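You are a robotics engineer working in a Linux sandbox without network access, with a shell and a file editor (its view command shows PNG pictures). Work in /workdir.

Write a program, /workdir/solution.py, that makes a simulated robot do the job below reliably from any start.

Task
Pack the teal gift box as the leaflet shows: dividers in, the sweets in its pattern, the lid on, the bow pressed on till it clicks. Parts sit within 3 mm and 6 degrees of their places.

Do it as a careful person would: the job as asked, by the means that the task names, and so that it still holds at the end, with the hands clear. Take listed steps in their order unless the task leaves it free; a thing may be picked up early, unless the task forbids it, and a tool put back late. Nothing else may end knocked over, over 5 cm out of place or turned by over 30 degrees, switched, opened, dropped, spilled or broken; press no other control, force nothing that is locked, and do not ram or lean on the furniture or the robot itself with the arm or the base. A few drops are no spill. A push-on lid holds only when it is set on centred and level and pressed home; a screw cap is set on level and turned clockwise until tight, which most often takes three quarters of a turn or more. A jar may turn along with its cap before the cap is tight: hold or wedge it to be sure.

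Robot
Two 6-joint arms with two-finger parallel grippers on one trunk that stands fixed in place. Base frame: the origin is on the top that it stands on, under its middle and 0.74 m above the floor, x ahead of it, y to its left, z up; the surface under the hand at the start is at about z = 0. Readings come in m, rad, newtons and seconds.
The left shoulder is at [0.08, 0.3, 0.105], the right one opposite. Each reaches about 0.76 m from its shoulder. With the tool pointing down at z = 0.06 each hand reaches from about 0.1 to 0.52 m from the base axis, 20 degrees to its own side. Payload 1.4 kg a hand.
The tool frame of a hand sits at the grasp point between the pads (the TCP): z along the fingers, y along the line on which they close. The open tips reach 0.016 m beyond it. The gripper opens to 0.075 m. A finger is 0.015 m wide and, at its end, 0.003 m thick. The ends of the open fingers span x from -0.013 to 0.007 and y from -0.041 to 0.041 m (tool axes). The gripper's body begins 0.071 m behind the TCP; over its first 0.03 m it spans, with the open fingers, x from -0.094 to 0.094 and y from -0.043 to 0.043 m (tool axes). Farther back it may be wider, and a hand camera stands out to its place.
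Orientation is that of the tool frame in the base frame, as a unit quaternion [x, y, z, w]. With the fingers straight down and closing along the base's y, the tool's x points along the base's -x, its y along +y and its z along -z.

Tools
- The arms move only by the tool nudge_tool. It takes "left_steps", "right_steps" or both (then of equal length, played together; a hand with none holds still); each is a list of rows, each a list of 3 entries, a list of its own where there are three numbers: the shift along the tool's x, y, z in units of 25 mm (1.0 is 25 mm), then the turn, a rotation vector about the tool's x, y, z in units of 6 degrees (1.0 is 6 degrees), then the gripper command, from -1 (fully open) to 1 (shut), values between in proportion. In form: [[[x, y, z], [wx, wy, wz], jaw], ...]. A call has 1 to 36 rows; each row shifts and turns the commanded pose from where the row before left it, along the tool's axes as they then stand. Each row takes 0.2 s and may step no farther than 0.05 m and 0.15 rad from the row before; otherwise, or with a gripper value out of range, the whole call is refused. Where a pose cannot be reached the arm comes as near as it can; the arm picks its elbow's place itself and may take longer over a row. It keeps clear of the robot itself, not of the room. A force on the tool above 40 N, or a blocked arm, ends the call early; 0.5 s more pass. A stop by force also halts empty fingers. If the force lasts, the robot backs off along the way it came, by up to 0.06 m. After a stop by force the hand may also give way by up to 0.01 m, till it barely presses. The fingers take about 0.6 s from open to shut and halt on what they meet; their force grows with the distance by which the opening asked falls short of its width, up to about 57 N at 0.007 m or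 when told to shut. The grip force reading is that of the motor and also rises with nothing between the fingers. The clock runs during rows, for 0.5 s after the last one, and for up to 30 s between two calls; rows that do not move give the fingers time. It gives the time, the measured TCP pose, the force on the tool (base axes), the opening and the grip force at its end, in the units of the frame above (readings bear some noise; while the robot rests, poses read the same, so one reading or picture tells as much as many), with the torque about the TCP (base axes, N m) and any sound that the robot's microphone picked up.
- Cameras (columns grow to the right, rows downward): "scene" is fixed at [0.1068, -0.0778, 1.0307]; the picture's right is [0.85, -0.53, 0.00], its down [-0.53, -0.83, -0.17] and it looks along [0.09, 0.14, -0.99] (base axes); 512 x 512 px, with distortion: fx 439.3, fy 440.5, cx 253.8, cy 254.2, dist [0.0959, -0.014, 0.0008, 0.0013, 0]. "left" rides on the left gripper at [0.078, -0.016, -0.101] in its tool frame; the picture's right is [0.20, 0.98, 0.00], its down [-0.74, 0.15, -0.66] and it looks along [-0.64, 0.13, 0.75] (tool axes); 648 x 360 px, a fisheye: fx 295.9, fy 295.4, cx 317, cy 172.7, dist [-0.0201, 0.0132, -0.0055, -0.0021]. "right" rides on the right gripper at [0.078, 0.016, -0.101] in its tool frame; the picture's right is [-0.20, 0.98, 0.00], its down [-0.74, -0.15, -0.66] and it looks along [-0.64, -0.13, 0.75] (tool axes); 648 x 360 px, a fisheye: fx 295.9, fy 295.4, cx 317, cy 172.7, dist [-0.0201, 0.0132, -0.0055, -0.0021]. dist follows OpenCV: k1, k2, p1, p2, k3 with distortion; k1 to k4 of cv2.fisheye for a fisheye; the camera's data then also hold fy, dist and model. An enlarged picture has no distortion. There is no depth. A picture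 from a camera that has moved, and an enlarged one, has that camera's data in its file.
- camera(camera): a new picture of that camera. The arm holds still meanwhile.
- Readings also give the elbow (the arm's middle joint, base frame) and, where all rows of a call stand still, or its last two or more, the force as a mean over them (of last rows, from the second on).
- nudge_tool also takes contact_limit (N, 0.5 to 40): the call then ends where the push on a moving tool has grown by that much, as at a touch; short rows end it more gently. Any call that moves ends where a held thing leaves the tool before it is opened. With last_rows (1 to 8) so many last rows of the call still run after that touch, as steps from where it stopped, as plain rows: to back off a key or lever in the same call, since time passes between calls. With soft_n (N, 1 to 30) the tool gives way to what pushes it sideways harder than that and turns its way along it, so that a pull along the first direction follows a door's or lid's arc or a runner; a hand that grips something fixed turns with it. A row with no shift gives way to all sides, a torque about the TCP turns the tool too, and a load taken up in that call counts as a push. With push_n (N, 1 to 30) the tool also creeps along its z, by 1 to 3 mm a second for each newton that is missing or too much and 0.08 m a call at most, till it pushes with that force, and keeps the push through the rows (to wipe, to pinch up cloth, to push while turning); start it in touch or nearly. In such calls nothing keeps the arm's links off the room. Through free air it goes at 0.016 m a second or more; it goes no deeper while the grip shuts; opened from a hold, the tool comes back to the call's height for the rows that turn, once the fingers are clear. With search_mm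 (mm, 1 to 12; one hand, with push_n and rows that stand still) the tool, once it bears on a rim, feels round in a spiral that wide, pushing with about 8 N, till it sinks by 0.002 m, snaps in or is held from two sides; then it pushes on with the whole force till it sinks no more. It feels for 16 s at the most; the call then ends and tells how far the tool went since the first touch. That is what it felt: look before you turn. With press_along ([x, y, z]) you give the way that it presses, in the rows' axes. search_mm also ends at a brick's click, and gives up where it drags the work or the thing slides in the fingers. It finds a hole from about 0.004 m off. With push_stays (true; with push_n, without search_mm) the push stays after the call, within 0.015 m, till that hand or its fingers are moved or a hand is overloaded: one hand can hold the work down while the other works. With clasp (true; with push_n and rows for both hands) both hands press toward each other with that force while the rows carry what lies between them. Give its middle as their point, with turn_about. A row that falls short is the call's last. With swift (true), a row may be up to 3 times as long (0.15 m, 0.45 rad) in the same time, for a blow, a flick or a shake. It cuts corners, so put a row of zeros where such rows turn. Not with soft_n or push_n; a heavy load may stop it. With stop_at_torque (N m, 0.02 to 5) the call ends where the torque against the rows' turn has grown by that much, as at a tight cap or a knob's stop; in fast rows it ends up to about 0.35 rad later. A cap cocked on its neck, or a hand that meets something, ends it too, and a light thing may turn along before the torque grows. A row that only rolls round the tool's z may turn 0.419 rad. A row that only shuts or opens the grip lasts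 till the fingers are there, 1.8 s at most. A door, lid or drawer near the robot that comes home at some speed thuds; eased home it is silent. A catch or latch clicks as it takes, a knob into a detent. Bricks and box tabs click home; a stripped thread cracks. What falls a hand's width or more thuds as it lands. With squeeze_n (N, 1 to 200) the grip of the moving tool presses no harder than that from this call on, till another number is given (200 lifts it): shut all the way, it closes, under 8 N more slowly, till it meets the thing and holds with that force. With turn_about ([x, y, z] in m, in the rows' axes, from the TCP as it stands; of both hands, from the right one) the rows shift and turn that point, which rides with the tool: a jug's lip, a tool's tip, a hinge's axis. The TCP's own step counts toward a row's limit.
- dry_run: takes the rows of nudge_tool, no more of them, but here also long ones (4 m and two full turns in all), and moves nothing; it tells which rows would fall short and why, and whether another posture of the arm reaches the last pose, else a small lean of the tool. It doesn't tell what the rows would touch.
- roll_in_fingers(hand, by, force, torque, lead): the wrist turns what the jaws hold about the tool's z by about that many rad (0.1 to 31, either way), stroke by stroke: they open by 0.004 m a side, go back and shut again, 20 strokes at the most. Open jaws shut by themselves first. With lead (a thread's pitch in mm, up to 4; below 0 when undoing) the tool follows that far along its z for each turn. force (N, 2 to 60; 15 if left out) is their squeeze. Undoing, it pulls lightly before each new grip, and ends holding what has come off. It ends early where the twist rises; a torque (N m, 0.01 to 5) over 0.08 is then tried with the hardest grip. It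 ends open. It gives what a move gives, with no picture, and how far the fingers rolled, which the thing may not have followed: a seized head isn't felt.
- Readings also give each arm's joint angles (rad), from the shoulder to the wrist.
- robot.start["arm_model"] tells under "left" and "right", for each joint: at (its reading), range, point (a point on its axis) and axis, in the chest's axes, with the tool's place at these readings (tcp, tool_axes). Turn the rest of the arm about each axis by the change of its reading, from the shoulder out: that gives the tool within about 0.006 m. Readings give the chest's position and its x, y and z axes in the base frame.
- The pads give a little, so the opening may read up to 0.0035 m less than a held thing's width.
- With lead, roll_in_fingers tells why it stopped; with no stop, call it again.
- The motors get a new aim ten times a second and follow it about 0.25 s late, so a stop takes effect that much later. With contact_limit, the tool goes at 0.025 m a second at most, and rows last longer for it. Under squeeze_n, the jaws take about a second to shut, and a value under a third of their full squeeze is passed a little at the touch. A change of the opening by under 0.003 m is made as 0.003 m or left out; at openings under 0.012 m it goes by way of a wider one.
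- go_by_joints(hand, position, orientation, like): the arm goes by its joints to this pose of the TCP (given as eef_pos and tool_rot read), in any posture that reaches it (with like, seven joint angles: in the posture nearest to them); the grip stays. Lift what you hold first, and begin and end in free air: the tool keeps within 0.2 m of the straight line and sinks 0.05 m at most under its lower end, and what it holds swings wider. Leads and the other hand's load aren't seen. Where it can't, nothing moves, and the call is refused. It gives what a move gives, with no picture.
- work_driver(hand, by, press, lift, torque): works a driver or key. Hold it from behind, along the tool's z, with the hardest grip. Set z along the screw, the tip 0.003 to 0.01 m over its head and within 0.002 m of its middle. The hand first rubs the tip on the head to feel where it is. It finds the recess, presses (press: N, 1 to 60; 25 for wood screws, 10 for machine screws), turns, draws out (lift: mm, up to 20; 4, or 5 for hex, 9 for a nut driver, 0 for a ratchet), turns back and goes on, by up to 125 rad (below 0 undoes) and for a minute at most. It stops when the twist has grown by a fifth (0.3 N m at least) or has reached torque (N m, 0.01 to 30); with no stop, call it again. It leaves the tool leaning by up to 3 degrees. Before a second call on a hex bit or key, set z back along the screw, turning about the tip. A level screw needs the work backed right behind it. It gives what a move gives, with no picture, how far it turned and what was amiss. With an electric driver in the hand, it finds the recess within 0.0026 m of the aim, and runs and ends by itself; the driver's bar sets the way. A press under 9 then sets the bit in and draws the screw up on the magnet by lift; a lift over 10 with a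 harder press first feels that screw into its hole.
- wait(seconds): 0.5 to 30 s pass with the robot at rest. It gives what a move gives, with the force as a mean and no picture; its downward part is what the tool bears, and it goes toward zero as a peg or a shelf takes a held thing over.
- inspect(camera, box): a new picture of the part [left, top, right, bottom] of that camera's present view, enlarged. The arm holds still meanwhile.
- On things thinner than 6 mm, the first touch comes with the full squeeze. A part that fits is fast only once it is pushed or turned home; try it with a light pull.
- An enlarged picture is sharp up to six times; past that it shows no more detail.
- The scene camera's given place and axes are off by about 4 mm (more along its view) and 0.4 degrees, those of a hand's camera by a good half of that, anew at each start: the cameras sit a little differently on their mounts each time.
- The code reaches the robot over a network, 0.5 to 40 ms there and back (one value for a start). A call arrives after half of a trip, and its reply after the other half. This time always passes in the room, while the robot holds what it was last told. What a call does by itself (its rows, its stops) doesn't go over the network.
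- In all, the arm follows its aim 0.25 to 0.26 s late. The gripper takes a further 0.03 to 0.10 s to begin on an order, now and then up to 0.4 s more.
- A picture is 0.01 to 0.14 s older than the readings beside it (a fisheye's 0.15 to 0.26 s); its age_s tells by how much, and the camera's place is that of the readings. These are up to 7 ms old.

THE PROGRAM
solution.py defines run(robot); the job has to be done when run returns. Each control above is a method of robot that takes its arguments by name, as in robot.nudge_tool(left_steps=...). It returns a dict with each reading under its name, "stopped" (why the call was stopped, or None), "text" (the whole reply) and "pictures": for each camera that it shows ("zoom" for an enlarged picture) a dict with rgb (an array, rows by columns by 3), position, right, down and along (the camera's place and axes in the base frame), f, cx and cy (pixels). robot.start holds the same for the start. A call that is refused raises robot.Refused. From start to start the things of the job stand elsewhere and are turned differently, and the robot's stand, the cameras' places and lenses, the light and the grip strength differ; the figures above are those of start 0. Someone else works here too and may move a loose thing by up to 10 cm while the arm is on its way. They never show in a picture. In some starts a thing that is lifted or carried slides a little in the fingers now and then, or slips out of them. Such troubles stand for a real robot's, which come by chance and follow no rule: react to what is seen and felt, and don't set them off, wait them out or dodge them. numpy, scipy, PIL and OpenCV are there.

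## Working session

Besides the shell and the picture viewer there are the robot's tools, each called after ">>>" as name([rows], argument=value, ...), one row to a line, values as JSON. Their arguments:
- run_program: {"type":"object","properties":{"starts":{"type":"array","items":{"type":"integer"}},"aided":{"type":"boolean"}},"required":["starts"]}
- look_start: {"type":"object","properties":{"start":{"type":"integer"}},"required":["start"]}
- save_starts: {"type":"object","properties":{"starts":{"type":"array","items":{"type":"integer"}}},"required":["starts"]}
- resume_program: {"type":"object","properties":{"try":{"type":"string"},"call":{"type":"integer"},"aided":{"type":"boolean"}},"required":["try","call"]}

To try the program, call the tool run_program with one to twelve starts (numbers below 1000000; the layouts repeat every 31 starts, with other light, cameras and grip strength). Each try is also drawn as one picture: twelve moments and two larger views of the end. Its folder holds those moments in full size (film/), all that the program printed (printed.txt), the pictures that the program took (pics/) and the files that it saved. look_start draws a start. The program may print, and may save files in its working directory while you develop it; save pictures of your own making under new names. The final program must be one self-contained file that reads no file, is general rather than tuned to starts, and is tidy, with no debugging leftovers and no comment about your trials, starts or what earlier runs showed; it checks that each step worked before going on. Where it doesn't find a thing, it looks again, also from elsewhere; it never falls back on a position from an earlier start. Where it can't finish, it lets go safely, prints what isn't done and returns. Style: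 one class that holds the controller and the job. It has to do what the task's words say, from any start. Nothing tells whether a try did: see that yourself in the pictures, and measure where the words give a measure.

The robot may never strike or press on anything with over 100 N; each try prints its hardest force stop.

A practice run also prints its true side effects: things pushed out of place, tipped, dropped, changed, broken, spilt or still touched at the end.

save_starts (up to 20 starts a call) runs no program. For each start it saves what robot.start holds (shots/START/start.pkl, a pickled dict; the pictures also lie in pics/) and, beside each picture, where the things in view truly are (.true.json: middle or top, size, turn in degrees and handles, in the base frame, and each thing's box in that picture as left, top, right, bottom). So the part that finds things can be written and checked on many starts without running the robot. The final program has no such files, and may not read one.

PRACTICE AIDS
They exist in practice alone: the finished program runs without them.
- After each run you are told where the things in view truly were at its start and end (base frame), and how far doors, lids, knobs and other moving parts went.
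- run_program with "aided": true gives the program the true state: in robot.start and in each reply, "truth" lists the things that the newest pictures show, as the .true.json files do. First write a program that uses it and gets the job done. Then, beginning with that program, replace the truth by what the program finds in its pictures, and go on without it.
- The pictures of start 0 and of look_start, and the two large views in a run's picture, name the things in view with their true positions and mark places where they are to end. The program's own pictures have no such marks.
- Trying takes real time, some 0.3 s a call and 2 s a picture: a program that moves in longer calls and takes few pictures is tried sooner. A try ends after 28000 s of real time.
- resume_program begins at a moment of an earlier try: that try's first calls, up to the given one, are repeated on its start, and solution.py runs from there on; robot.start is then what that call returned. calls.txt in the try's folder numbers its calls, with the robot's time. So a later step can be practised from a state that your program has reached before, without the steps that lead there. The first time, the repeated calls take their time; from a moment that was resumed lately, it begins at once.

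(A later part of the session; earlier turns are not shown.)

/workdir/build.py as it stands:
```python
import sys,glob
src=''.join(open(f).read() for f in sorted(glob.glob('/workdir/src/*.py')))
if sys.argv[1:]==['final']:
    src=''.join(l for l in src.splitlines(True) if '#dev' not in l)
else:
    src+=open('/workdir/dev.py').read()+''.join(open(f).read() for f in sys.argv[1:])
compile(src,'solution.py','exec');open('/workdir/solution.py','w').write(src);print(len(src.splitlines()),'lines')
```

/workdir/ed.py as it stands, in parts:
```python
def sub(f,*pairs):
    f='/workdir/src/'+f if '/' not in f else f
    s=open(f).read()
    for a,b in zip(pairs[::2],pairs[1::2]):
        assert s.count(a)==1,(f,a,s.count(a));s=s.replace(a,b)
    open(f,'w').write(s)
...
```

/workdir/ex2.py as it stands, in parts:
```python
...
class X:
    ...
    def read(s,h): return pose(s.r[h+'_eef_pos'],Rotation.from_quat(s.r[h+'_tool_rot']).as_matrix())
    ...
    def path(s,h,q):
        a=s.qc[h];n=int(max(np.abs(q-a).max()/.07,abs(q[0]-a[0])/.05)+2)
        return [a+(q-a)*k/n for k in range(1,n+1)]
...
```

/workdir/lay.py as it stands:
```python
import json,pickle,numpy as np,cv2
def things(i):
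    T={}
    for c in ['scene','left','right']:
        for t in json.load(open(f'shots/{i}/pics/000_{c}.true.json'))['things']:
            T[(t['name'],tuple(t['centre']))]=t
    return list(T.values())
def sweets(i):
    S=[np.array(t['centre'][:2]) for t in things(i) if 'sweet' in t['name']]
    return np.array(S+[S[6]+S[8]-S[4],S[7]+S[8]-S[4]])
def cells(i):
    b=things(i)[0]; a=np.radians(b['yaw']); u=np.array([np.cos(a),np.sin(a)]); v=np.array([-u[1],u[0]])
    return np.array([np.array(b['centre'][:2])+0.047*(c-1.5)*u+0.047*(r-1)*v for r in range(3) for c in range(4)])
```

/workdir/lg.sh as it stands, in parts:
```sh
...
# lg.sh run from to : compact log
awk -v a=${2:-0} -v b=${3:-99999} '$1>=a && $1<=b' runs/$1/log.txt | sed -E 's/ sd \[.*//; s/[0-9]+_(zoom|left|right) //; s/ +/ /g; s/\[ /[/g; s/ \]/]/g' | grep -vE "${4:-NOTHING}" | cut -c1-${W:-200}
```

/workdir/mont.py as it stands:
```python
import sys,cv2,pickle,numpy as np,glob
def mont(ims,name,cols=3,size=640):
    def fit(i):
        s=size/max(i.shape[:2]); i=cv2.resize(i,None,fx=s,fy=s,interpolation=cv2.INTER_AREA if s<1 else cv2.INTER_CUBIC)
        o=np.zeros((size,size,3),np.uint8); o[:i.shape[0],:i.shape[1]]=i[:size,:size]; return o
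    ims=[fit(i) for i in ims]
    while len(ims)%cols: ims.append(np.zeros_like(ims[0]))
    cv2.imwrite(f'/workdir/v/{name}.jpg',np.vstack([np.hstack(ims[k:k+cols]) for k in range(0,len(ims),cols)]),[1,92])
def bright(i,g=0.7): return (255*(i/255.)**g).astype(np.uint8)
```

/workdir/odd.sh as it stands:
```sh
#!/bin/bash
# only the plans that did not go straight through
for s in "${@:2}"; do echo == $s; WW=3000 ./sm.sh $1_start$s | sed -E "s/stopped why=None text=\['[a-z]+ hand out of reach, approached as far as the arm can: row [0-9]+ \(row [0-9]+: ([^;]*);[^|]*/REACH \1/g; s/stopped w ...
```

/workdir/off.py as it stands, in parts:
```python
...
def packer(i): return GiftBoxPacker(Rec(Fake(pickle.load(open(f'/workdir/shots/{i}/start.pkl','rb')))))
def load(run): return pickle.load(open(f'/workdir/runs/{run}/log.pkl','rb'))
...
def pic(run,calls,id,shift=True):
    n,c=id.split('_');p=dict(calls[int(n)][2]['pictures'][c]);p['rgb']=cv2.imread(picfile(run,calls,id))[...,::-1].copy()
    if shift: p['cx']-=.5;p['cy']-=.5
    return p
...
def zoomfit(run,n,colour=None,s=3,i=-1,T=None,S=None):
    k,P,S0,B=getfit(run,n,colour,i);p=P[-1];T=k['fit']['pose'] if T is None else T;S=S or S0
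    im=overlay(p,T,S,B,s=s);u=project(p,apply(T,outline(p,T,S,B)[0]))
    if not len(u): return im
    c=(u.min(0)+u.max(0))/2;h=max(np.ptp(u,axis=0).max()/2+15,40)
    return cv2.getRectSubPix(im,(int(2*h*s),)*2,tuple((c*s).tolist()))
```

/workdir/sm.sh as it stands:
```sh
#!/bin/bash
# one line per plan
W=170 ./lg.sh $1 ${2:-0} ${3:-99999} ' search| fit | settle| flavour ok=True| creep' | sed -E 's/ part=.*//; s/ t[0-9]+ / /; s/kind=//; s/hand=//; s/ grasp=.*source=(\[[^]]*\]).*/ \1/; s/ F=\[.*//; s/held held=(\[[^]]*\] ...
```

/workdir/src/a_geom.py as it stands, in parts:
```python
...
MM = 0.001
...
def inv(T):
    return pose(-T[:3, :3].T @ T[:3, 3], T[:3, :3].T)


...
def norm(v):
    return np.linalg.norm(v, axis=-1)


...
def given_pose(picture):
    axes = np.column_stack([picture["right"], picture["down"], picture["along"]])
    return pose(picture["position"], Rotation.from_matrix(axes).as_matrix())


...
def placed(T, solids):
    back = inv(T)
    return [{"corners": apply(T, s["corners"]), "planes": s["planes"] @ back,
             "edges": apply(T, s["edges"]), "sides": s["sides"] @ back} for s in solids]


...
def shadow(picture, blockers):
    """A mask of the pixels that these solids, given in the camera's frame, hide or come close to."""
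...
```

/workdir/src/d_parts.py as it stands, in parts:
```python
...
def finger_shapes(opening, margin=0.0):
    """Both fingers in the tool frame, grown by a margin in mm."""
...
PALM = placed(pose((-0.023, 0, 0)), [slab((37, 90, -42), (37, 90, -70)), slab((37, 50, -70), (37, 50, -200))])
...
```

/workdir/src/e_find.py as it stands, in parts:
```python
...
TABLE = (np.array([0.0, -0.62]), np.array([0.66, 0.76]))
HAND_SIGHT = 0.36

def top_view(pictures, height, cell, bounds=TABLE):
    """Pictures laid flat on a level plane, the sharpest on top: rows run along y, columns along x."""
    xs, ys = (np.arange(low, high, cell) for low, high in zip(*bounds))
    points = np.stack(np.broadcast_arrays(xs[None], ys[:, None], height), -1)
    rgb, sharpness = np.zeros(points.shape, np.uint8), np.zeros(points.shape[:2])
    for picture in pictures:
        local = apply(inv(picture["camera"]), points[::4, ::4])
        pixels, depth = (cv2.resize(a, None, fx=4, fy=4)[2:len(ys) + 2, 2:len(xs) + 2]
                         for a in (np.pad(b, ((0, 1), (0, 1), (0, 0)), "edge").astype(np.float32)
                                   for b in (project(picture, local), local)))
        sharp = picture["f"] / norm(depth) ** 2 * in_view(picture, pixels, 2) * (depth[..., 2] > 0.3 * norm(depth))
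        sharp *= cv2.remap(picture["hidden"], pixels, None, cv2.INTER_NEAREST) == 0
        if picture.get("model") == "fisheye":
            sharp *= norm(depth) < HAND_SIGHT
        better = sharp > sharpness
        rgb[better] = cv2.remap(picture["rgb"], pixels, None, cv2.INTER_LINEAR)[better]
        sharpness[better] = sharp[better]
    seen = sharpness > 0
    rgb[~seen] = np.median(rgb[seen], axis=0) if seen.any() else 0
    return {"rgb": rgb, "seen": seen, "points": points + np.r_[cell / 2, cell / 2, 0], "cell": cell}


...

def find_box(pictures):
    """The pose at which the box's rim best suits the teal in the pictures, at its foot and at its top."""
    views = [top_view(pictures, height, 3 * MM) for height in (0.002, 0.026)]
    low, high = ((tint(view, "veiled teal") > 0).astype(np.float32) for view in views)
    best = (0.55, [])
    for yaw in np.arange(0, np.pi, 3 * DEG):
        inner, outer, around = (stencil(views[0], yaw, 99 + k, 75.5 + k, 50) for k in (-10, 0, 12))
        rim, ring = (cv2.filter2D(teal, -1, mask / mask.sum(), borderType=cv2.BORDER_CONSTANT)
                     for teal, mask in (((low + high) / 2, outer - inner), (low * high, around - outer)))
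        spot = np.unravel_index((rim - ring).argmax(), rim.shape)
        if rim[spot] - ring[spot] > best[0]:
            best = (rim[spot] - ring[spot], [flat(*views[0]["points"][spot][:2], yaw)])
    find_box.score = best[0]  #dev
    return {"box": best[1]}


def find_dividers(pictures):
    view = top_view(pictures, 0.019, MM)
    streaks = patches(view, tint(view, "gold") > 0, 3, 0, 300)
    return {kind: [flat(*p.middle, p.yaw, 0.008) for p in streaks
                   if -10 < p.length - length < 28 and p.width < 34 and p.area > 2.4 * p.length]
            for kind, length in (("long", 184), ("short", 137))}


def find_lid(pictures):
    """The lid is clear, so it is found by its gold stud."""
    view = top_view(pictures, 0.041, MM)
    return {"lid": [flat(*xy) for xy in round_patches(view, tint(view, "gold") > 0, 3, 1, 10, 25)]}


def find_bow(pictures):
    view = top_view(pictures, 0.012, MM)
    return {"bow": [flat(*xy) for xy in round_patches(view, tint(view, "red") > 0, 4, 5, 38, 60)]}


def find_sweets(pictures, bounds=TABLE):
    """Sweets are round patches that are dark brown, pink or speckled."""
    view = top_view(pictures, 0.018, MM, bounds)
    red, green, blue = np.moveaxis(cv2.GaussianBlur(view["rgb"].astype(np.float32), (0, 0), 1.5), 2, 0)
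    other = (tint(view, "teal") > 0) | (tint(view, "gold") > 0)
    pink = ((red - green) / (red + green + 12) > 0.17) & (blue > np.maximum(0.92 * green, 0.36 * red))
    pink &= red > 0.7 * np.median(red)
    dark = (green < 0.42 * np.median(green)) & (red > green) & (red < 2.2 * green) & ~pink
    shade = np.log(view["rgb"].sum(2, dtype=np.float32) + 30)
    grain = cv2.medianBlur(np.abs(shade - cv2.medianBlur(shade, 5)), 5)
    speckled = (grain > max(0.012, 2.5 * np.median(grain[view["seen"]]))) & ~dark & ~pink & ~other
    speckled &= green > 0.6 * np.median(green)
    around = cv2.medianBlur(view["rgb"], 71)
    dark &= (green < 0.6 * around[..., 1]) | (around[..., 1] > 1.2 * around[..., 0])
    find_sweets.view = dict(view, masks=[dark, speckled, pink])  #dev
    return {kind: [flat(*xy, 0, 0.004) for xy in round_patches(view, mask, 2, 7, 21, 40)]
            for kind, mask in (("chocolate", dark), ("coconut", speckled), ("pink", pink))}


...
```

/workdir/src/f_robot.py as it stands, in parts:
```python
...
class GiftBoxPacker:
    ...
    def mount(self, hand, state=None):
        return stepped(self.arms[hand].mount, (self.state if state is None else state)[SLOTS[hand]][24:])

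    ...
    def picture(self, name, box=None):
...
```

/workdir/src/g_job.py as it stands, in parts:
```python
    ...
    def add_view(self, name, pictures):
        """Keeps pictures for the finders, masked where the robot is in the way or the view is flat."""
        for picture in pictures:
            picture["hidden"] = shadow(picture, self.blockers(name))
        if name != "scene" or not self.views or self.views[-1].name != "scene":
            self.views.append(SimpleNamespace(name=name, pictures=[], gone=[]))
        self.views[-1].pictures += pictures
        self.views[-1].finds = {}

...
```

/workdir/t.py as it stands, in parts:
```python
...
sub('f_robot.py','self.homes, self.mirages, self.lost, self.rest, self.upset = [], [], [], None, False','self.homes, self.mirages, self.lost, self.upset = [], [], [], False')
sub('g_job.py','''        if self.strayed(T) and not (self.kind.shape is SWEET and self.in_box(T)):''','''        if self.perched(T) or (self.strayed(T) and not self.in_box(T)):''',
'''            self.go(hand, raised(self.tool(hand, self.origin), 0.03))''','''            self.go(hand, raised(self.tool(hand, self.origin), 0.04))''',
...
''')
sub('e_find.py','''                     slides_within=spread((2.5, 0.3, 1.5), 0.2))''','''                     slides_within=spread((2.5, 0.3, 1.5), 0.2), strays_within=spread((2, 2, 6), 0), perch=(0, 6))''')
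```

View /workdir/v/a.jpg

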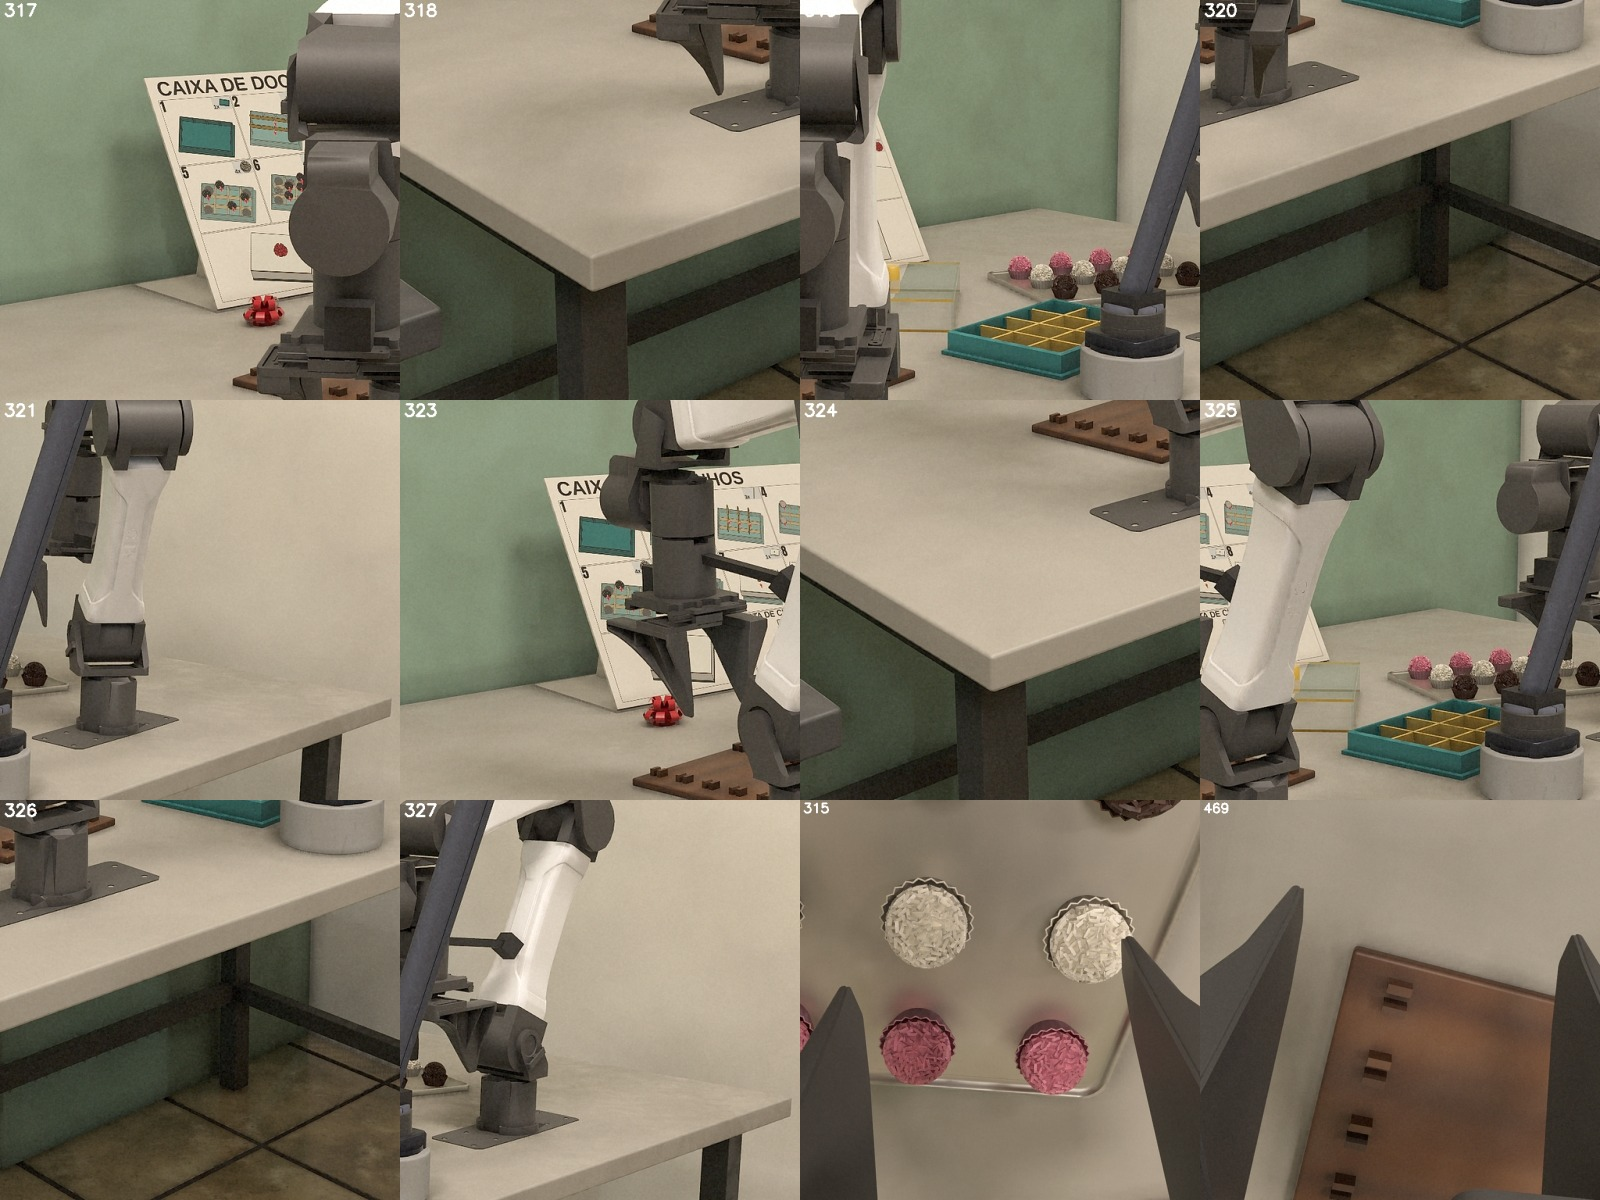

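```bash
cd /workdir && cat > t58.py <<'E'
import pickle,glob,numpy as np,os
seen=set()
for d in sorted(glob.glob('runs/0*_start*')):
    if not os.path.exists(d+'/log.pkl') or int(d[5:8])<18: continue
    try: calls,notes,_=pickle.load(open(d+'/log.pkl','rb'))
    except Exception as e: continue
    if len(calls)<40: continue
    B=[(i,c[2]['t'] if 't' in c[2] else 0,t) for i,c in enumerate(calls) for t in c[2].get('truth',[]) if 'box' in t['name']]
    out=[]
    for (i,_,a),(j,tt,b) in zip(B,B[1:]):
        s=np.subtract(b['centre'],a['centre'])[:2]*1e3
        if np.hypot(*s)>15: out.append('%d: %s->%s yaw%+.0f'%(j,np.round(np.array(a['centre'][:2])*1e3),np.round(np.array(b['centre'][:2])*1e3),b['yaw']-a['yaw']))
    if B: seen.add(d.split('start')[1])
    if out: print(d[5:],len(calls),out)
print(len(seen),sorted(map(int,seen)))
E
python t58.py; grep -n "def shadow" -A22 src/*.py; cat t14.py
```

```text
020_start31 638 ['14: [160.  69.]->[221.  83.] yaw+0']
020_start46 506 ['136: [252. 192.]->[252. 209.] yaw+0', '234: [252. 209.]->[250. 226.] yaw-3']
023_start64 1014 ['985: [238.  86.]->[248. 303.] yaw+46', '996: [248. 303.]->[279. 294.] yaw-1']
023_start72 797 ['14: [208. 238.]->[211. 174.] yaw+0']
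032_start112 282 ['18: [246. 337.]->[187. 318.] yaw+0']
38 [31, 35, 38, 41, 46, 53, 55, 61, 62, 63, 64, 66, 72, 74, 76, 80, 96, 98, 99, 101, 102, 104, 106, 109, 110, 112, 113, 114, 116, 118, 121, 126, 138, 142, 143, 144, 145, 148]
src/a_geom.py:206:def shadow(picture, blockers):
src/a_geom.py-207-    """A mask of the pixels that these solids, given in the camera's frame, hide or come close to."""
src/a_geom.py-208-    height, width = picture["rgb"].shape[:2]
src/a_geom.py-209-    pixels = np.stack(np.meshgrid(np.arange(2, width, 4), np.arange(2, height, 4)), -1)
src/a_geom.py-210-    hidden = np.isfinite(first_hit(blockers, np.zeros(3), rays(picture, pixels).reshape(-1, 3)))
src/a_geom.py-211-    hidden = ndimage.binary_dilation(hidden.reshape(pixels.shape[:2]))
src/a_geom.py-212-    return cv2.resize(hidden.astype(np.uint8), (width, height), interpolation=cv2.INTER_NEAREST)
src/a_geom.py-213-
src/a_geom.py-214-
src/a_geom.py-215-def outline(picture, T, solids, blockers=(), spacing=4.0, clear=3.0):
src/a_geom.py-216-    """Visible outline of solids at pose T in the camera's frame; blockers are in that frame too.
src/a_geom.py-217-
src/a_geom.py-218-    Returns points in the solids' frame and the outward normals in the picture.
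src/a_geom.py-219-    """
src/a_geom.py-220-    eye = inv(T)[:3, 3]
src/a_geom.py-221-    edges = []
src/a_geom.py-222-    for s in solids:
src/a_geom.py-223-        facing = s["sides"] @ np.r_[eye, 1] > 0
src/a_geom.py-224-        edges.append(s["edges"][facing[:, 0] != facing[:, 1]])
src/a_geom.py-225-    edges = np.concatenate(edges)
src/a_geom.py-226-    length = norm(np.diff(project(picture, apply(T, edges)), axis=1)[:, 0])
src/a_geom.py-227-    counts = np.clip(np.round(length / spacing), 1, 400).astype(int)
src/a_geom.py-228-    index = np.repeat(np.arange(len(edges)), counts)
exec(open('off.py').read());exec(open('lay.py').read())
import time
for i in map(int,sys.argv[1:]) if sys.argv[1:] else range(31):
    p=packer(i);T=things(i);b=T[0];p.assume('box',flat(*b['centre'][:2],b['yaw']*DEG),spread(1,1));S=sweets(i);line='';t0=time.time()
    for kind in STEPS[:5]:
        p.kind=kind
        if kind.shape is SWEET: k=['chocolate','coconut','pink'].index(kind.name);src=[flat(*xy,0,.004) for xy in S[4*k:4*k+4]]
        else: src=[flat(*t['centre'][:2],t['yaw']*DEG,.008) for t in T if kind.name+' div' in t['name']]
        places=list(kind.places)
        while places:
            w=p.choose(src,places)
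            if w is None: line+=' XXXX%s>%s'%([(s[:2,3]*1e3).astype(int).tolist() for s in src],[(apply(p.estimate('box'),s[:3,3])[:2]*1e3).astype(int).tolist() for s in places]);break
            lean=np.degrees(np.arccos(-w.grasp[2,2]));x=(w.grasp@(0,0,FINGER_TIP,1))[0]*1e3
            line+=' %s%.1f%s'%(w.hand[0],w.cost,('/%d'%round(lean) if lean>1 else '')+('@%d'%round(x) if x>1 else ''))
            places.pop(w.index);src=[s for s in src if norm(s[:2,3]-w.source[:2,3])>.005]
        line+=' |'
    print(i,line,'%.0fs'%(time.time()-t0),flush=True)
```

```bash
cd /workdir && for f in runs/0[12]*_start*/log.txt runs/03*_start*/log.txt; do grep -n "held thing left" $f | head -3 | while IFS= read l; do n=$(echo "$l" | cut -d: -f1); echo "$f: $(sed -n "$((n-1))p" $f | cut -c1-70) || $(echo "$l" | cut -c1-70)"; done; done 2>/dev/null | sed 's/runs\///; s/\/log.txt//' | head -30; WW=420 ./odd.sh 032 118 116
```

```text
020_start41: 611 t1067 settle miss=[ -0.3  -2.4  -1.2 -17.    2.1  -2.2] error=2.69 || 538:612 t1072 stopped why=stopped in row 16 (right hand): the held thi
023_start66: 302 t618 grip opening=26.3 F=6.2 held=[-0.3  0.   0.5] [ 0.  -0.1  0.  || 230:303 t620 stopped why=stopped in row 6 (right hand): the held thing
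023_start66: 505 t1001 grip opening=24.1 F=4.4 held=[2.6 0.  2.9] [0.  0.4 0. ] || 400:506 t1003 stopped why=stopped in row 5 (left hand): the held thing
024_start76: 558 t928 grip opening=16.6 F=59.0 held=[ 0.2 -0.   1.2] [ 0.   0.3 -0. || 477:560 t933 stopped why=stopped in row 10 (left hand): the held thing
024_start98: 422 t727 grip opening=27.4 F=1.5 held=[ 0.2  0.  -0.3] [0.  0.2 0. ] || 350:423 t730 stopped why=stopped in row 8 (right hand): the held thing
024_start98: 520 t872 grip opening=27.7 F=3.0 held=[0.1 0.  2.1] [ 0.  -0.2  0. ] || 433:521 t874 stopped why=stopped in row 4 (right hand): the held thing
024_start98: 545 t909 grip opening=27.6 F=2.9 held=[0.  0.  3.8] [ 0.  -0.1  0. ] || 452:546 t911 stopped why=stopped in row 3 (right hand): the held thing
030_start113: 849 t2154 down miss=[-0.2  0.9  0.5] part=[334.5 -52.8   2. ] [ -0.2   || 592:850 t2158 stopped why=stopped in row 2 (left hand): the held thing
== 118
195 chocolate left 0.557 [181.8 -154.3 4.]|D-0.|G27.2|dropped at=[332.5 173.9 93.3] inbox=[-46.1 47.9 93.5] t=[(array([329., 107., 19.]), 108)]|failed
292 chocolate right 0.777 [284.2 -507.7 4.]|failed
313 chocolate right 2.784 [292.8 -504.8 4.]|failed
356 chocolate left 1.666 [147.3 358.3 4.]|failed
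421 chocolate left 0.23 [327. 106. 10.]|lie upright=0.579 best=0.696|lie upright=0.628 best=0.609|lie upright=0.506 best=0.737|turn left inf turn=53.55 67.5 heading=98.49 ground=6.702 put=[191.4 -269.3 29.6]|lie upright=0.58 best=0.704|lie upright=0.345 best=0.457|lie upright=0.732 best=0.942|turn right 1.816 turn=54.129 68.1 heading=-124.793 ground=5.546 put=[196.6 -276.7 29.6]|lie upright=0.662 best=0.761|lie uprig
563 chocolate left 0.03 [323.8 427.8 4.]|failed
606 chocolate left 2.045 [319.7 438.2 4.]|failed
648 chocolate left 0.028 [174.6 473.8 4.]|failed
692 chocolate left 0.089 [144.4 191.1 4.]|failed
759 chocolate left 10.399 [326.5 104.5 10.]|lie upright=0.637 best=0.791|lie upright=0.485 best=0.6|lie upright=0.5 best=0.628|turn left 12.611 turn=0.0 117.6 heading=-72.289 ground=7.474 put=[176.5 -94.5 30.8]|lie upright=0.449 best=0.571|lie upright=0.436 best=0.564|lie upright=0.561 best=0.722|turn left 14.42 turn=0.0 111.3 heading=-80.919 ground=6.306 put=[176.5 -94.5 30.8]|lie upright=0.755 best=0.836|lie uprigh
881 chocolate left 4.537 [147.5 356. 4.]|lie upright=0.19 best=0.241|lie upright=0.189 best=0.322|lie upright=0.24 best=0.245|failed
931 chocolate left 0.669 [142.5 215.5 4.]|failed
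== 116
213 chocolate right 0.058 [347.5 -298. 4.]|D-1.|G26.2|dropped at=[285.5 -41.4 97.8] inbox=[37.9 -54.8 97.8] t=[]|failed
239 chocolate right 0.065 [318.5 -87. 4.]|lie upright=0.757 best=0.706|D-0.7|G26.2|H[2.2 0. 32.6]|D-0.8|C[0.4 1.1 0.] 0.0
381 coconut right 0.132 [407.4 -303. 4.]|D1.8|G26.2|H[0.5 0.1 29.1]|D-1.6|C[0.5 2.3 0.3] 0.0|C[0.9 2. 0.2] 0.0
425 coconut right 0.078 [417. -183.5 4.]|D1.2|G26.2|dropped at=[197.8 4. 92.8] inbox=[-47.5 -7.1 93.] t=[(array([275., -39., 19.]), 108)]|failed
448 coconut right 0.069 [411. -243.5 4.]|D-0.1|G26.6|H[0.9 0.1 30.7]|D-2.8|C[1.4 3.1 0.4] 0.0|C[1.4 3.1 0.6] 0.0
484 coconut left 0.431 [175.8 13.9 5.3]|D-1.|G26.2|H[6.6 -0. 32.2]|D-1.5|C[1. -3.2 0.3] 0.0|C[0.8 -3.2 0.3] 0.0
545 coconut right 0.016 [401. -363.5 4.]|D2.3|G26.9|H[1.2 -0.1 27.3]|D-29.9|failed
714 coconut right 10.429 [394.9 -368.6 0.]|failed
725 coconut left 10.801 [264.2 -36.4 10.]|lie upright=0.664 best=0.688|lie upright=0.663 best=0.877|lie upright=0.705 best=0.991|turn right 14.078 turn=0.0 113.9 heading=9.254 ground=6.351 put=[402.5 -363. 30.8]|lie upright=0.602 best=0.835|lie upright=0.689 best=0.894|lie upright=0.731 best=0.824|turn right 16.483 turn=0.0 108.0 heading=11.858 ground=5.79 put=[402.5 -363. 30.8]|lie upright=0.529 best=0.814|lie uprig
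893 coconut right 22.475 [412.1 -363.9 4.]|lie upright=0.533 best=0.992|lie upright=0.65 best=0.915|lie upright=0.519 best=0.938|turn right 4.174 turn=54.527 68.5 heading=-110.719 ground=2.937 put=[400.1 -360.7 28.5]|G31.0|turned 14.2 held=[-0.3 0. 0.] [0.2 0.4 -0.2]|set 13.5 over=0.472|D-0.3|G26.2|H[3. -0.2 32.5]|D-0.5|C[1. 1.3 0.1] 0.0
951 pink right 0.337 [476.3 -189.3 4.]|lie upright=0.759 best=0.68|D-1.1|G26.6|H[7.5 -0. 31.5]|D-0.7|C[0.1 -0.1 0.2] 0.0
1015 pink right 0.259 [460.5 -369.5 4.]|D3.9|G30.4|D0.1|G26.6|H[1.5 0. 31.5]|D-1.4|C[0.1 0.7 0.2] 0.0
1056 pink right 0.164 [465.5 -309.9 4.]|D-1.|G26.2|H[1.6 -0.2 33.3]|D-1.|C[0.7 1. 0.2] 0.0|C[0.8 1. 0.2] 0.0|C[-0.1 0.9 0.2] 0.0|C[-0. -0.1 0.1] 0.0|C[0.2 -0.9 0.2] 0.0|C[0.9 1.2 0.2] 0.0|C[-0.3 -0.7 0.1] 0.0|C[-0.2 -1.1 0.3] 0.0|C[0.9 2.2 0.2] 0.0|C[0.9 2.3 0.3] 0.0
1141 coconut left 0.425 [220.8 61.8 4.5]|D1.3|G26.9|H[2. 0. 30.4]|D-0.7|C[1.1 -1.2 0.1] 0.0|C[1.2 0.3 -0.1] 0.0|C[0.3 -0.1 -0.] 0.0|C[0.8 0.2 0.1] 0.0|C[0.5 0.9 0.1] 0.0
1204 lid left 0.703 [470. 41. 0.]|D2.2|G16.6|dropped at=[268.9 7.3 113.2] inbox=[23.5 -7.2 114.] t=[]|failed
1231 lid left 3.592 [333. -7.5 17.]|D0.4|G17.0|failed|C[0.5 0.9 0.1] 0.0|C[0.8 0. 0.1] 0.0|C[0.3 -0.1 0.] 0.0|C[1.1 0.3 0.1] 0.0|C[1.1 -1.1 0.2] 0.0|C[-0.2 -1.2 0.3] 0.0|C[-0.3 -0.7 0.2] 0.0|C[1. 1.3 0.2] 0.0|C[0.4 -1. 0.2] 0.0|C[-0. -0.1 0.1] 0.0|C[-0.1 0.9 0.2] 0.0|C[-0.3 0.4 0.2] 0.0
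1386 bow left 0.119 [417.5 244. 0.]|D-0.3|G43.5|dropped at=[395.4 183.3 106.6] inbox=[156.4 164.3 107.6] t=[]|failed
```

```bash
cd /workdir && cat > t59.py <<'E'
exec(open('off.py').read())
def tours(run):
    calls,notes,_=load(run);out=[];P=packer(0)
    ns=sorted({n for n,t,k in notes if t=='search' and k['looks']>=3 and k['name'] in('chocolate','coconut','pink')})
    for n in ns:
        ids=[i for i in range(max(0,n-22),n+1) if calls[i][0]=='camera']
        if len(ids)<8 or ids[-1]!=n: continue
        ps=[]
        for i in ids:
            c=list(calls[i][2]['pictures'])[0];p=pic(run,calls,'%03d_%s'%(i,c));p['camera']=given_pose(p)
            p['hidden']=shadow(p,placed(inv(P.mount(c)),finger_shapes(.075,1.5)+PALM));ps.append(p)
        out.append((n,ps))
    return out
if __name__=='__main__':
  ims=[]
  for run in sys.argv[1:]:
    for n,ps in tours(run)[:4]:
        F=[]
        for q in [[p] for p in ps]+[ps]:
            for T in find_sweets(q)['chocolate']:
                if all(norm(T[:2,3]-f)>.018 for f in F): F.append(T[:2,3])
        print(run,n,(np.array(F)*1e3).round().astype(int).tolist())
        v=find_sweets.view;im=v['rgb'][...,::-1].copy();m=v['masks'][0];im[m&~ndimage.binary_erosion(m)]=(0,255,0)
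        for f in F: cv2.circle(im,tuple(((f-TABLE[0])*1e3).astype(int).tolist()),22,(0,0,255),2)
        if len(ims)<6: ims.append(im[600:] if ps[0]['camera'][1,3]>0 else im[:780])
  mont(ims,'a',3,520)
E
python t59.py 032_start118 032_start114
```

```text
032_start118 356 [[81, 330], [339, 47], [324, 194], [149, 350]]
032_start118 399 [[339, 184], [345, 50], [330, 61], [327, 197]]
032_start118 421 [[335, 131], [196, -258], [196, -293]]
032_start118 563 [[151, 345], [339, 182], [345, 49], [314, 421], [325, 193], [330, 60], [111, 191]]
032_start114 348 [[107, 195]]
032_start114 388 [[99, 175], [177, 144]]
032_start114 410 [[75, -351], [248, -413], [269, -356], [287, -300], [302, -245], [310, -218], [285, -271], [265, -324], [247, -376], [292, 163]]
032_start114 551 [[291, 272], [215, -144], [131, 264]]
```

View /workdir/v/a.jpg

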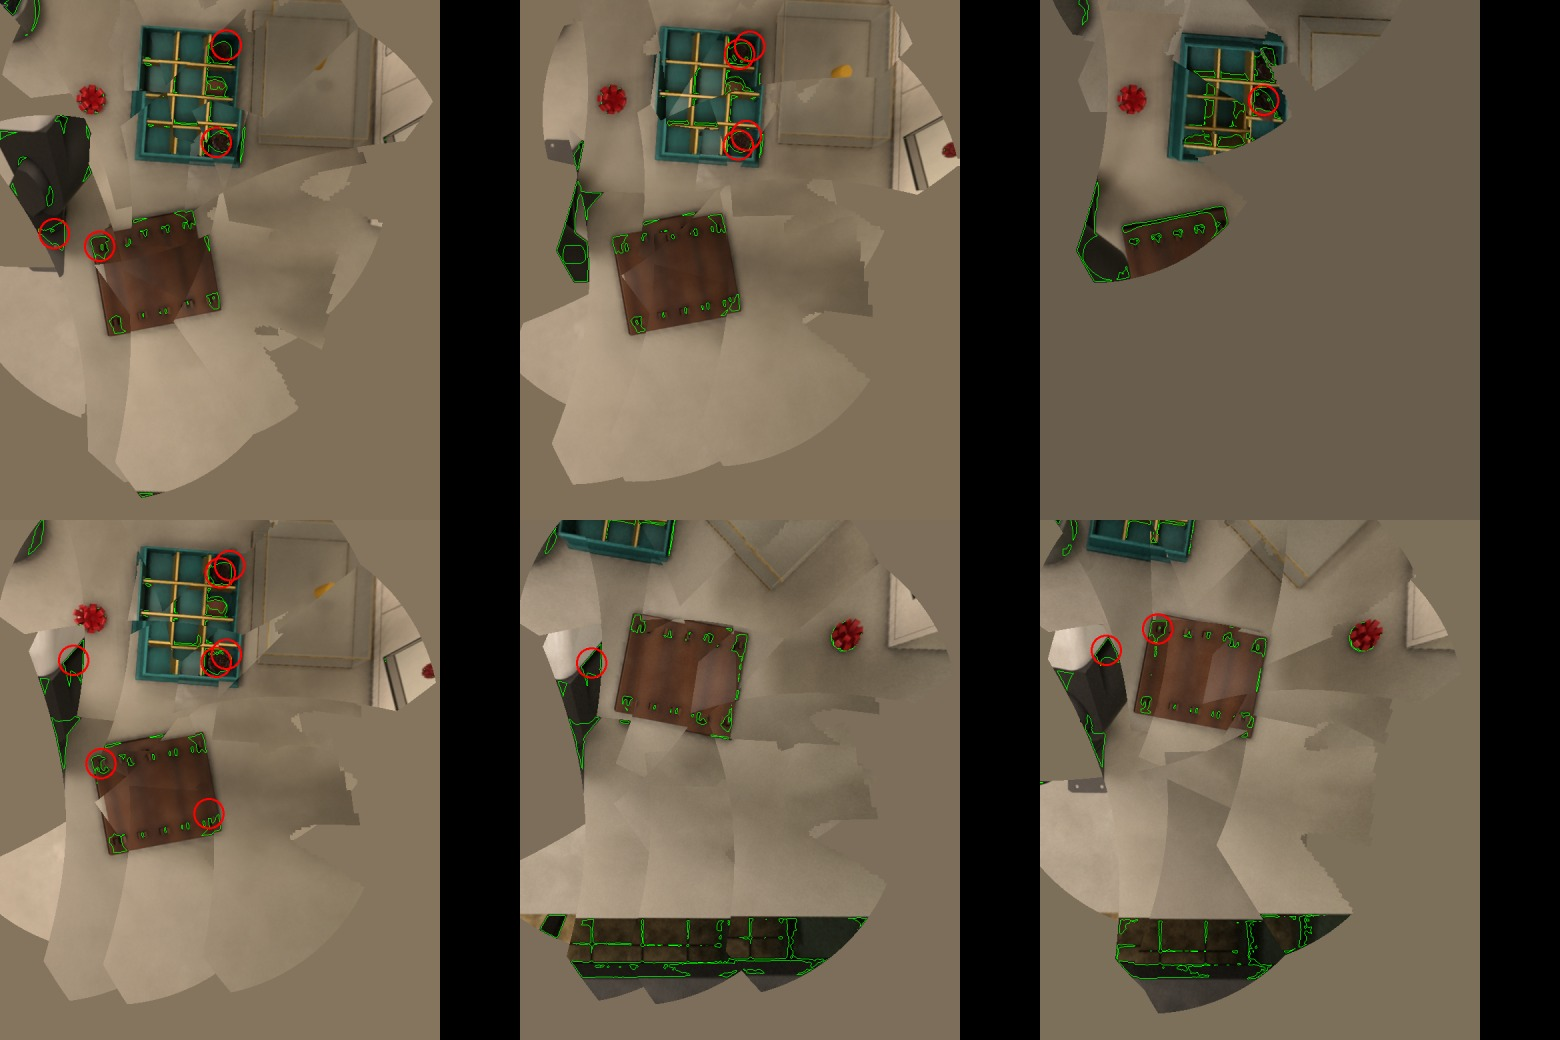

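```bash
cd /workdir && cp -r src src_032 && cat > p2.py <<'E'
from ed import *
sub('e_find.py','''def top_view(pictures, height, cell, bounds=TABLE):
    """Pictures laid flat on a level plane, the sharpest on top: rows run along y, columns along x."""
    xs, ys = (np.arange(low, high, cell) for low, high in zip(*bounds))''','''def top_view(pictures, height, cell=MM, steep=0.4):
    """Pictures laid flat on a level plane, the sharpest on top: rows run along y, columns along x.

    What is seen at an angle whose sine is less than steep is left out.
    """
    xs, ys = (np.arange(low, high, cell) for low, high in zip(*TABLE))''',
'''        if picture.get("model") == "fisheye":
            sharp *= norm(depth) < HAND_SIGHT
''','''        sharp *= norm(depth) < (HAND_SIGHT if picture.get("model") == "fisheye" else picture["camera"][2, 3] / steep)
''',
'top_view(pictures, height, 3 * MM)','top_view(pictures, height, 3 * MM, 0.1)',
'top_view(pictures, 0.019, MM)','top_view(pictures, 0.019)','top_view(pictures, 0.041, MM)','top_view(pictures, 0.041)','top_view(pictures, 0.012, MM)','top_view(pictures, 0.012)',
'def find_sweets(pictures, bounds=TABLE)','def find_sweets(pictures)','top_view(pictures, 0.018, MM, bounds)','top_view(pictures, 0.018)',
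'''    find_sweets.view =''','''    broad = depth_in((green < 0.65 * np.median(green)) & (red > green)) > 25
    dark &= depth_in(~broad) > 40
    find_sweets.view =''',
'''def find_box(''','''def depth_in(mask):
    """How many cells it is from each cell of a mask to the mask's edge."""
    return cv2.distanceTransform(mask.astype(np.uint8), cv2.DIST_L2, 5)


def find_box(''')
sub('g_job.py','masked where the robot is in the way or the view is flat','masked where the robot is in the way')
E
python p2.py && python build.py && python t59.py 032_start118 032_start114; W=230 ./lg.sh 032_start118 421 563 ' search| flavour ok=True| creep| lie ' | head -70
```

```text
1894 lines
032_start118 356 [[339, 47], [324, 194]]
032_start118 399 [[339, 184], [345, 50], [330, 61], [327, 197]]
032_start118 421 [[335, 131], [196, -258], [196, -293]]
032_start118 563 [[339, 182], [345, 49], [314, 421], [325, 193], [330, 60]]
032_start114 348 []
032_start114 388 []
032_start114 410 [[248, -413], [269, -356], [287, -300], [302, -245], [310, -218], [285, -271], [265, -324], [247, -376]]
032_start114 551 [[215, -144]]
421 t858 plan kind=chocolate hand=left cost=0.23 grasp=[-0. 0. 31.8] [0. 180. 0.] source=[327. 106. 10.] [-0. -0. -90.] index=[70.5 -47.]
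425 t881 fit rough share 0.61 n 45 d [-4.5 2.2 -3.1] [0.1 0. 0.]
433 t906 fit rough share 0.64 n 46 d [0.2 0.1 0.1] [0.2 -0.7 -0.]
433 t906 turn hand=left cost=inf turn=53.55 tilt=67.55 heading=98.49 ground=6.702 put=[191.4 -269.3 29.6]
438 t937 fit rough share 0.59 n 44 d [-8.7 -3.6 5.4] [-0.1 0. 0.]
446 t960 fit rough share 0.87 n 55 d [3.6 6.1 -2.] [4.6 0.6 0.3]
446 t960 turn hand=right cost=1.816 turn=54.129 tilt=68.129 heading=-124.793 ground=5.546 put=[196.6 -276.7 29.6]
448 t969 fit rough share 0.50 n 36 d [0.4 2. 2.8] [1. -1.2 0.2]
448 t969 settle miss=[-0.1 -4. 1.1 -0.7 0.4 -1.1] error=4.189
450 t972 fit rough share 0.50 n 38 d [-0.3 0.4 -0.7] [0.4 -0.3 -0.1]
450 t972 settle miss=[0.6 -0.3 1.5 -0.5 -0.2 -0.2] error=0.961
457 t1002 fit rough share 0.73 n 59 d [-6.2 3. 5.2] [-0.2 0. -0.]
465 t1026 fit rough share 0.77 n 57 d [-0. -0.7 -0.] [-3. -3.6 0.1]
465 t1026 turn hand=left cost=inf turn=53.062 tilt=67.062 heading=98.294 ground=6.454 put=[191.4 -269.3 29.7]
470 t1057 fit rough share 0.59 n 39 d [-6.1 -2.1 3.4] [0.1 -0. 0.]
478 t1080 fit rough share 0.88 n 57 d [-0.5 0.6 -0.1] [1.7 1.3 -0.]
478 t1080 turn hand=right cost=7.684 turn=0.0 tilt=116.357 heading=40.45 ground=8.551 put=[192.5 -274. 30.8]
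481 t1095 fit rough share 0.34 n 24 d [0.4 1.5 2.9] [0.6 0.7 0.1]
486 t1124 fit rough share 0.58 n 48 d [-3.7 -4.4 4.7] [-0.3 0. -0.]
493 t1142 fit rough share 0.67 n 56 d [0.3 -1. 0.] [-3.9 -0.9 -0.]
493 t1142 turn hand=right cost=11.661 turn=37.354 tilt=112.354 heading=-76.982 ground=6.332 put=[194.4 -271.1 30.2]
498 t1172 fit rough share 0.67 n 67 d [0.4 -0.5 1.1] [-0.4 0.4 -0.]
498 t1172 settle miss=[-1.9 -2.6 -2. 0.2 0.1 0.3] error=3.624
500 t1175 fit rough share 0.69 n 69 d [0.1 0. -0.3] [0.1 0.3 0.]
500 t1175 settle miss=[0.6 1. 0.4 0.3 0. -0.] error=1.248
508 t1204 fit rough share 0.55 n 47 d [-2.9 1.4 4.2] [0.1 -0.1 0.]
515 t1221 fit rough share 0.69 n 57 d [1.2 -0.1 0.9] [-0.3 -2.8 -0.1]
515 t1221 turn hand=right cost=16.009 turn=37.402 tilt=112.402 heading=-81.624 ground=6.487 put=[194.3 -275.2 30.6]
520 t1250 fit rough share 0.64 n 65 d [1.5 -0.5 -0.3] [-0.3 -0.6 0.]
520 t1250 settle miss=[-1.2 0.8 -2.9 -0.8 -0.2 0.] error=1.953
523 t1255 failed 
563 t1336 plan kind=chocolate hand=left cost=0.03 grasp=[-0. 0. 31.8] [0. 180. 0.] source=[323.8 427.8 4.] [0. 0. 30.] index=[-70.5 -47.]
```

```bash
cd /workdir && ls -d runs/031*; python t53.py $(ls -d runs/031* | sed 's/.*start//') 2>&1 | cut -c1-230
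```

```text
runs/031_start121
runs/031_start126
runs/031_start138
runs/031_start142
runs/031_start143
runs/031_start144
runs/031_start145
runs/031_start148
121 [-0.1  0.5  0.8] s12 0.86 e3/-1, l1 0.64 e8/-1, l1 0.63 e6/2, l8 0.86 e6/2, r1 0.72 e1/2, r6 0.81 e5/-1
   scene long 0/2(0) e0 ; short 1/3(1) e4 ; choco 1/4(2) e6 [[26,11]]; cocon 2/4(3) e7 [[58,-13]]
   hands choco 2/4(4) e5 [[15,15],[26,10]]
126 [ 0.1 -0.7  0.7] s14 0.68 e5/0, l1 0.68 e6/0, l1 0.69 e5/0, l10 0.81 e3/0, r1 0.67 e7/0, r10 0.75 e7/0
   scene 
   hands short 3/3(3) e13 ; choco 3/4(4) e17 [[31,-24]]; cocon 4/4(4) e16 ; pink 3/4(3) e16 
138 [-0.1  0.1  1.1] s14 0.88 e3/-1, l1 0.65 e10/-1, l1 0.69 e3/-1, l1 0.59 e9/2, l10 0.77 e2/-1
   scene long 0/2(0) e0 ; cocon 4/4(5) e1 [[58,37]]
   hands long 1/2(1) e10 ; lid []
142 [0.1 1.  0.7] s14 0.89 e4/1, l1 0.56 e5/1, l1 0.56 e2/1, l1 0.68 e7/1, l8 0.68 e2/1
   scene choco 0/4(0) e0 ; cocon 3/4(3) e9 
   hands long 0/2(0) e0 ; short 2/3(2) e7 ; choco 4/4(5) e16 [[32,-14]]; pink 4/4(4) e18 ; lid []
143 [-0.2  0.2  1.5] s12 0.83 e1/1, l1 0.71 e3/1, l1 0.77 e3/1, l8 0.78 e1/1
   scene 
   hands long 1/2(1) e0 ; cocon 4/4(4) e13 
144 [-0.2  0.3  1.3] s14 0.83 e7/-1, l1 0.69 e8/2, l1 0.70 e3/2, l10 0.73 e3/2
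   scene long 2/2(2) e13 ; short 3/3(3) e14 ; bow []
   hands long 1/2(1) e9 ; short 3/3(4) e14 [[30,36]]; choco 4/4(5) e11 [[41,31]]
145 [-0.3  0.9  1.4] s14 0.86 e3/1, l8 0.75 e8/1, r1 0.68 e20/1, r1 0.67 e4/1, r10 0.82 e4/1
   scene long 1/2(1) e2 
   hands short 3/3(4) e16 [[21,24]]; choco 4/4(4) e20 ; cocon 4/4(4) e18 ; pink 4/4(4) e18 
148 [0.1 0.1 1.1] s14 0.85 e3/0, l1 0.57 e5/0, l1 0.85 e9/0, l10 0.65 e9/0
   scene long 1/2(1) e3 ; cocon 4/4(5) e4 [[59,26]]
   hands long 1/2(1) e14 ; short 3/3(3) e14 ; pink 3/4(3) e4 
```

```bash
cd /workdir && cp solution.py /tmp/new.py && mv src src_new && cp -r src_032 src && python build.py >/dev/null && python t53.py 121 126 142 144 2>&1 | cut -c1-230 | grep -v '^1'; rm -r src && mv src_new src && python build.py; cat > t60.py <<'E'
exec(open('off.py').read())
ims=[zoomfit('032_start118',n,'rough',2) for n in (425,433,446,448,450,465,478,498,500,515,520)]
mont(ims,'a',4,380)
E
python t60.py
```

```text
   scene long 0/2(0) e0 ; short 1/3(1) e4 ; choco 3/4(4) e3 [[26,11]]; cocon 2/4(3) e7 [[58,-13]]
   hands choco 2/4(4) e5 [[15,15],[26,10]]
   scene 
   hands short 3/3(3) e13 ; choco 3/4(4) e17 [[31,-24]]; cocon 4/4(4) e16 ; pink 3/4(3) e16 
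   scene choco 0/4(0) e0 ; cocon 3/4(3) e9 
   hands long 0/2(0) e0 ; short 2/3(2) e7 ; choco 4/4(6) e16 [[32,-14],[30,-37]]; pink 4/4(4) e18 ; lid []
   scene long 2/2(2) e13 ; short 3/3(3) e14 ; bow []
   hands long 1/2(1) e9 ; short 3/3(4) e14 [[30,36]]; choco 4/4(5) e11 [[41,31]]
1894 lines
```

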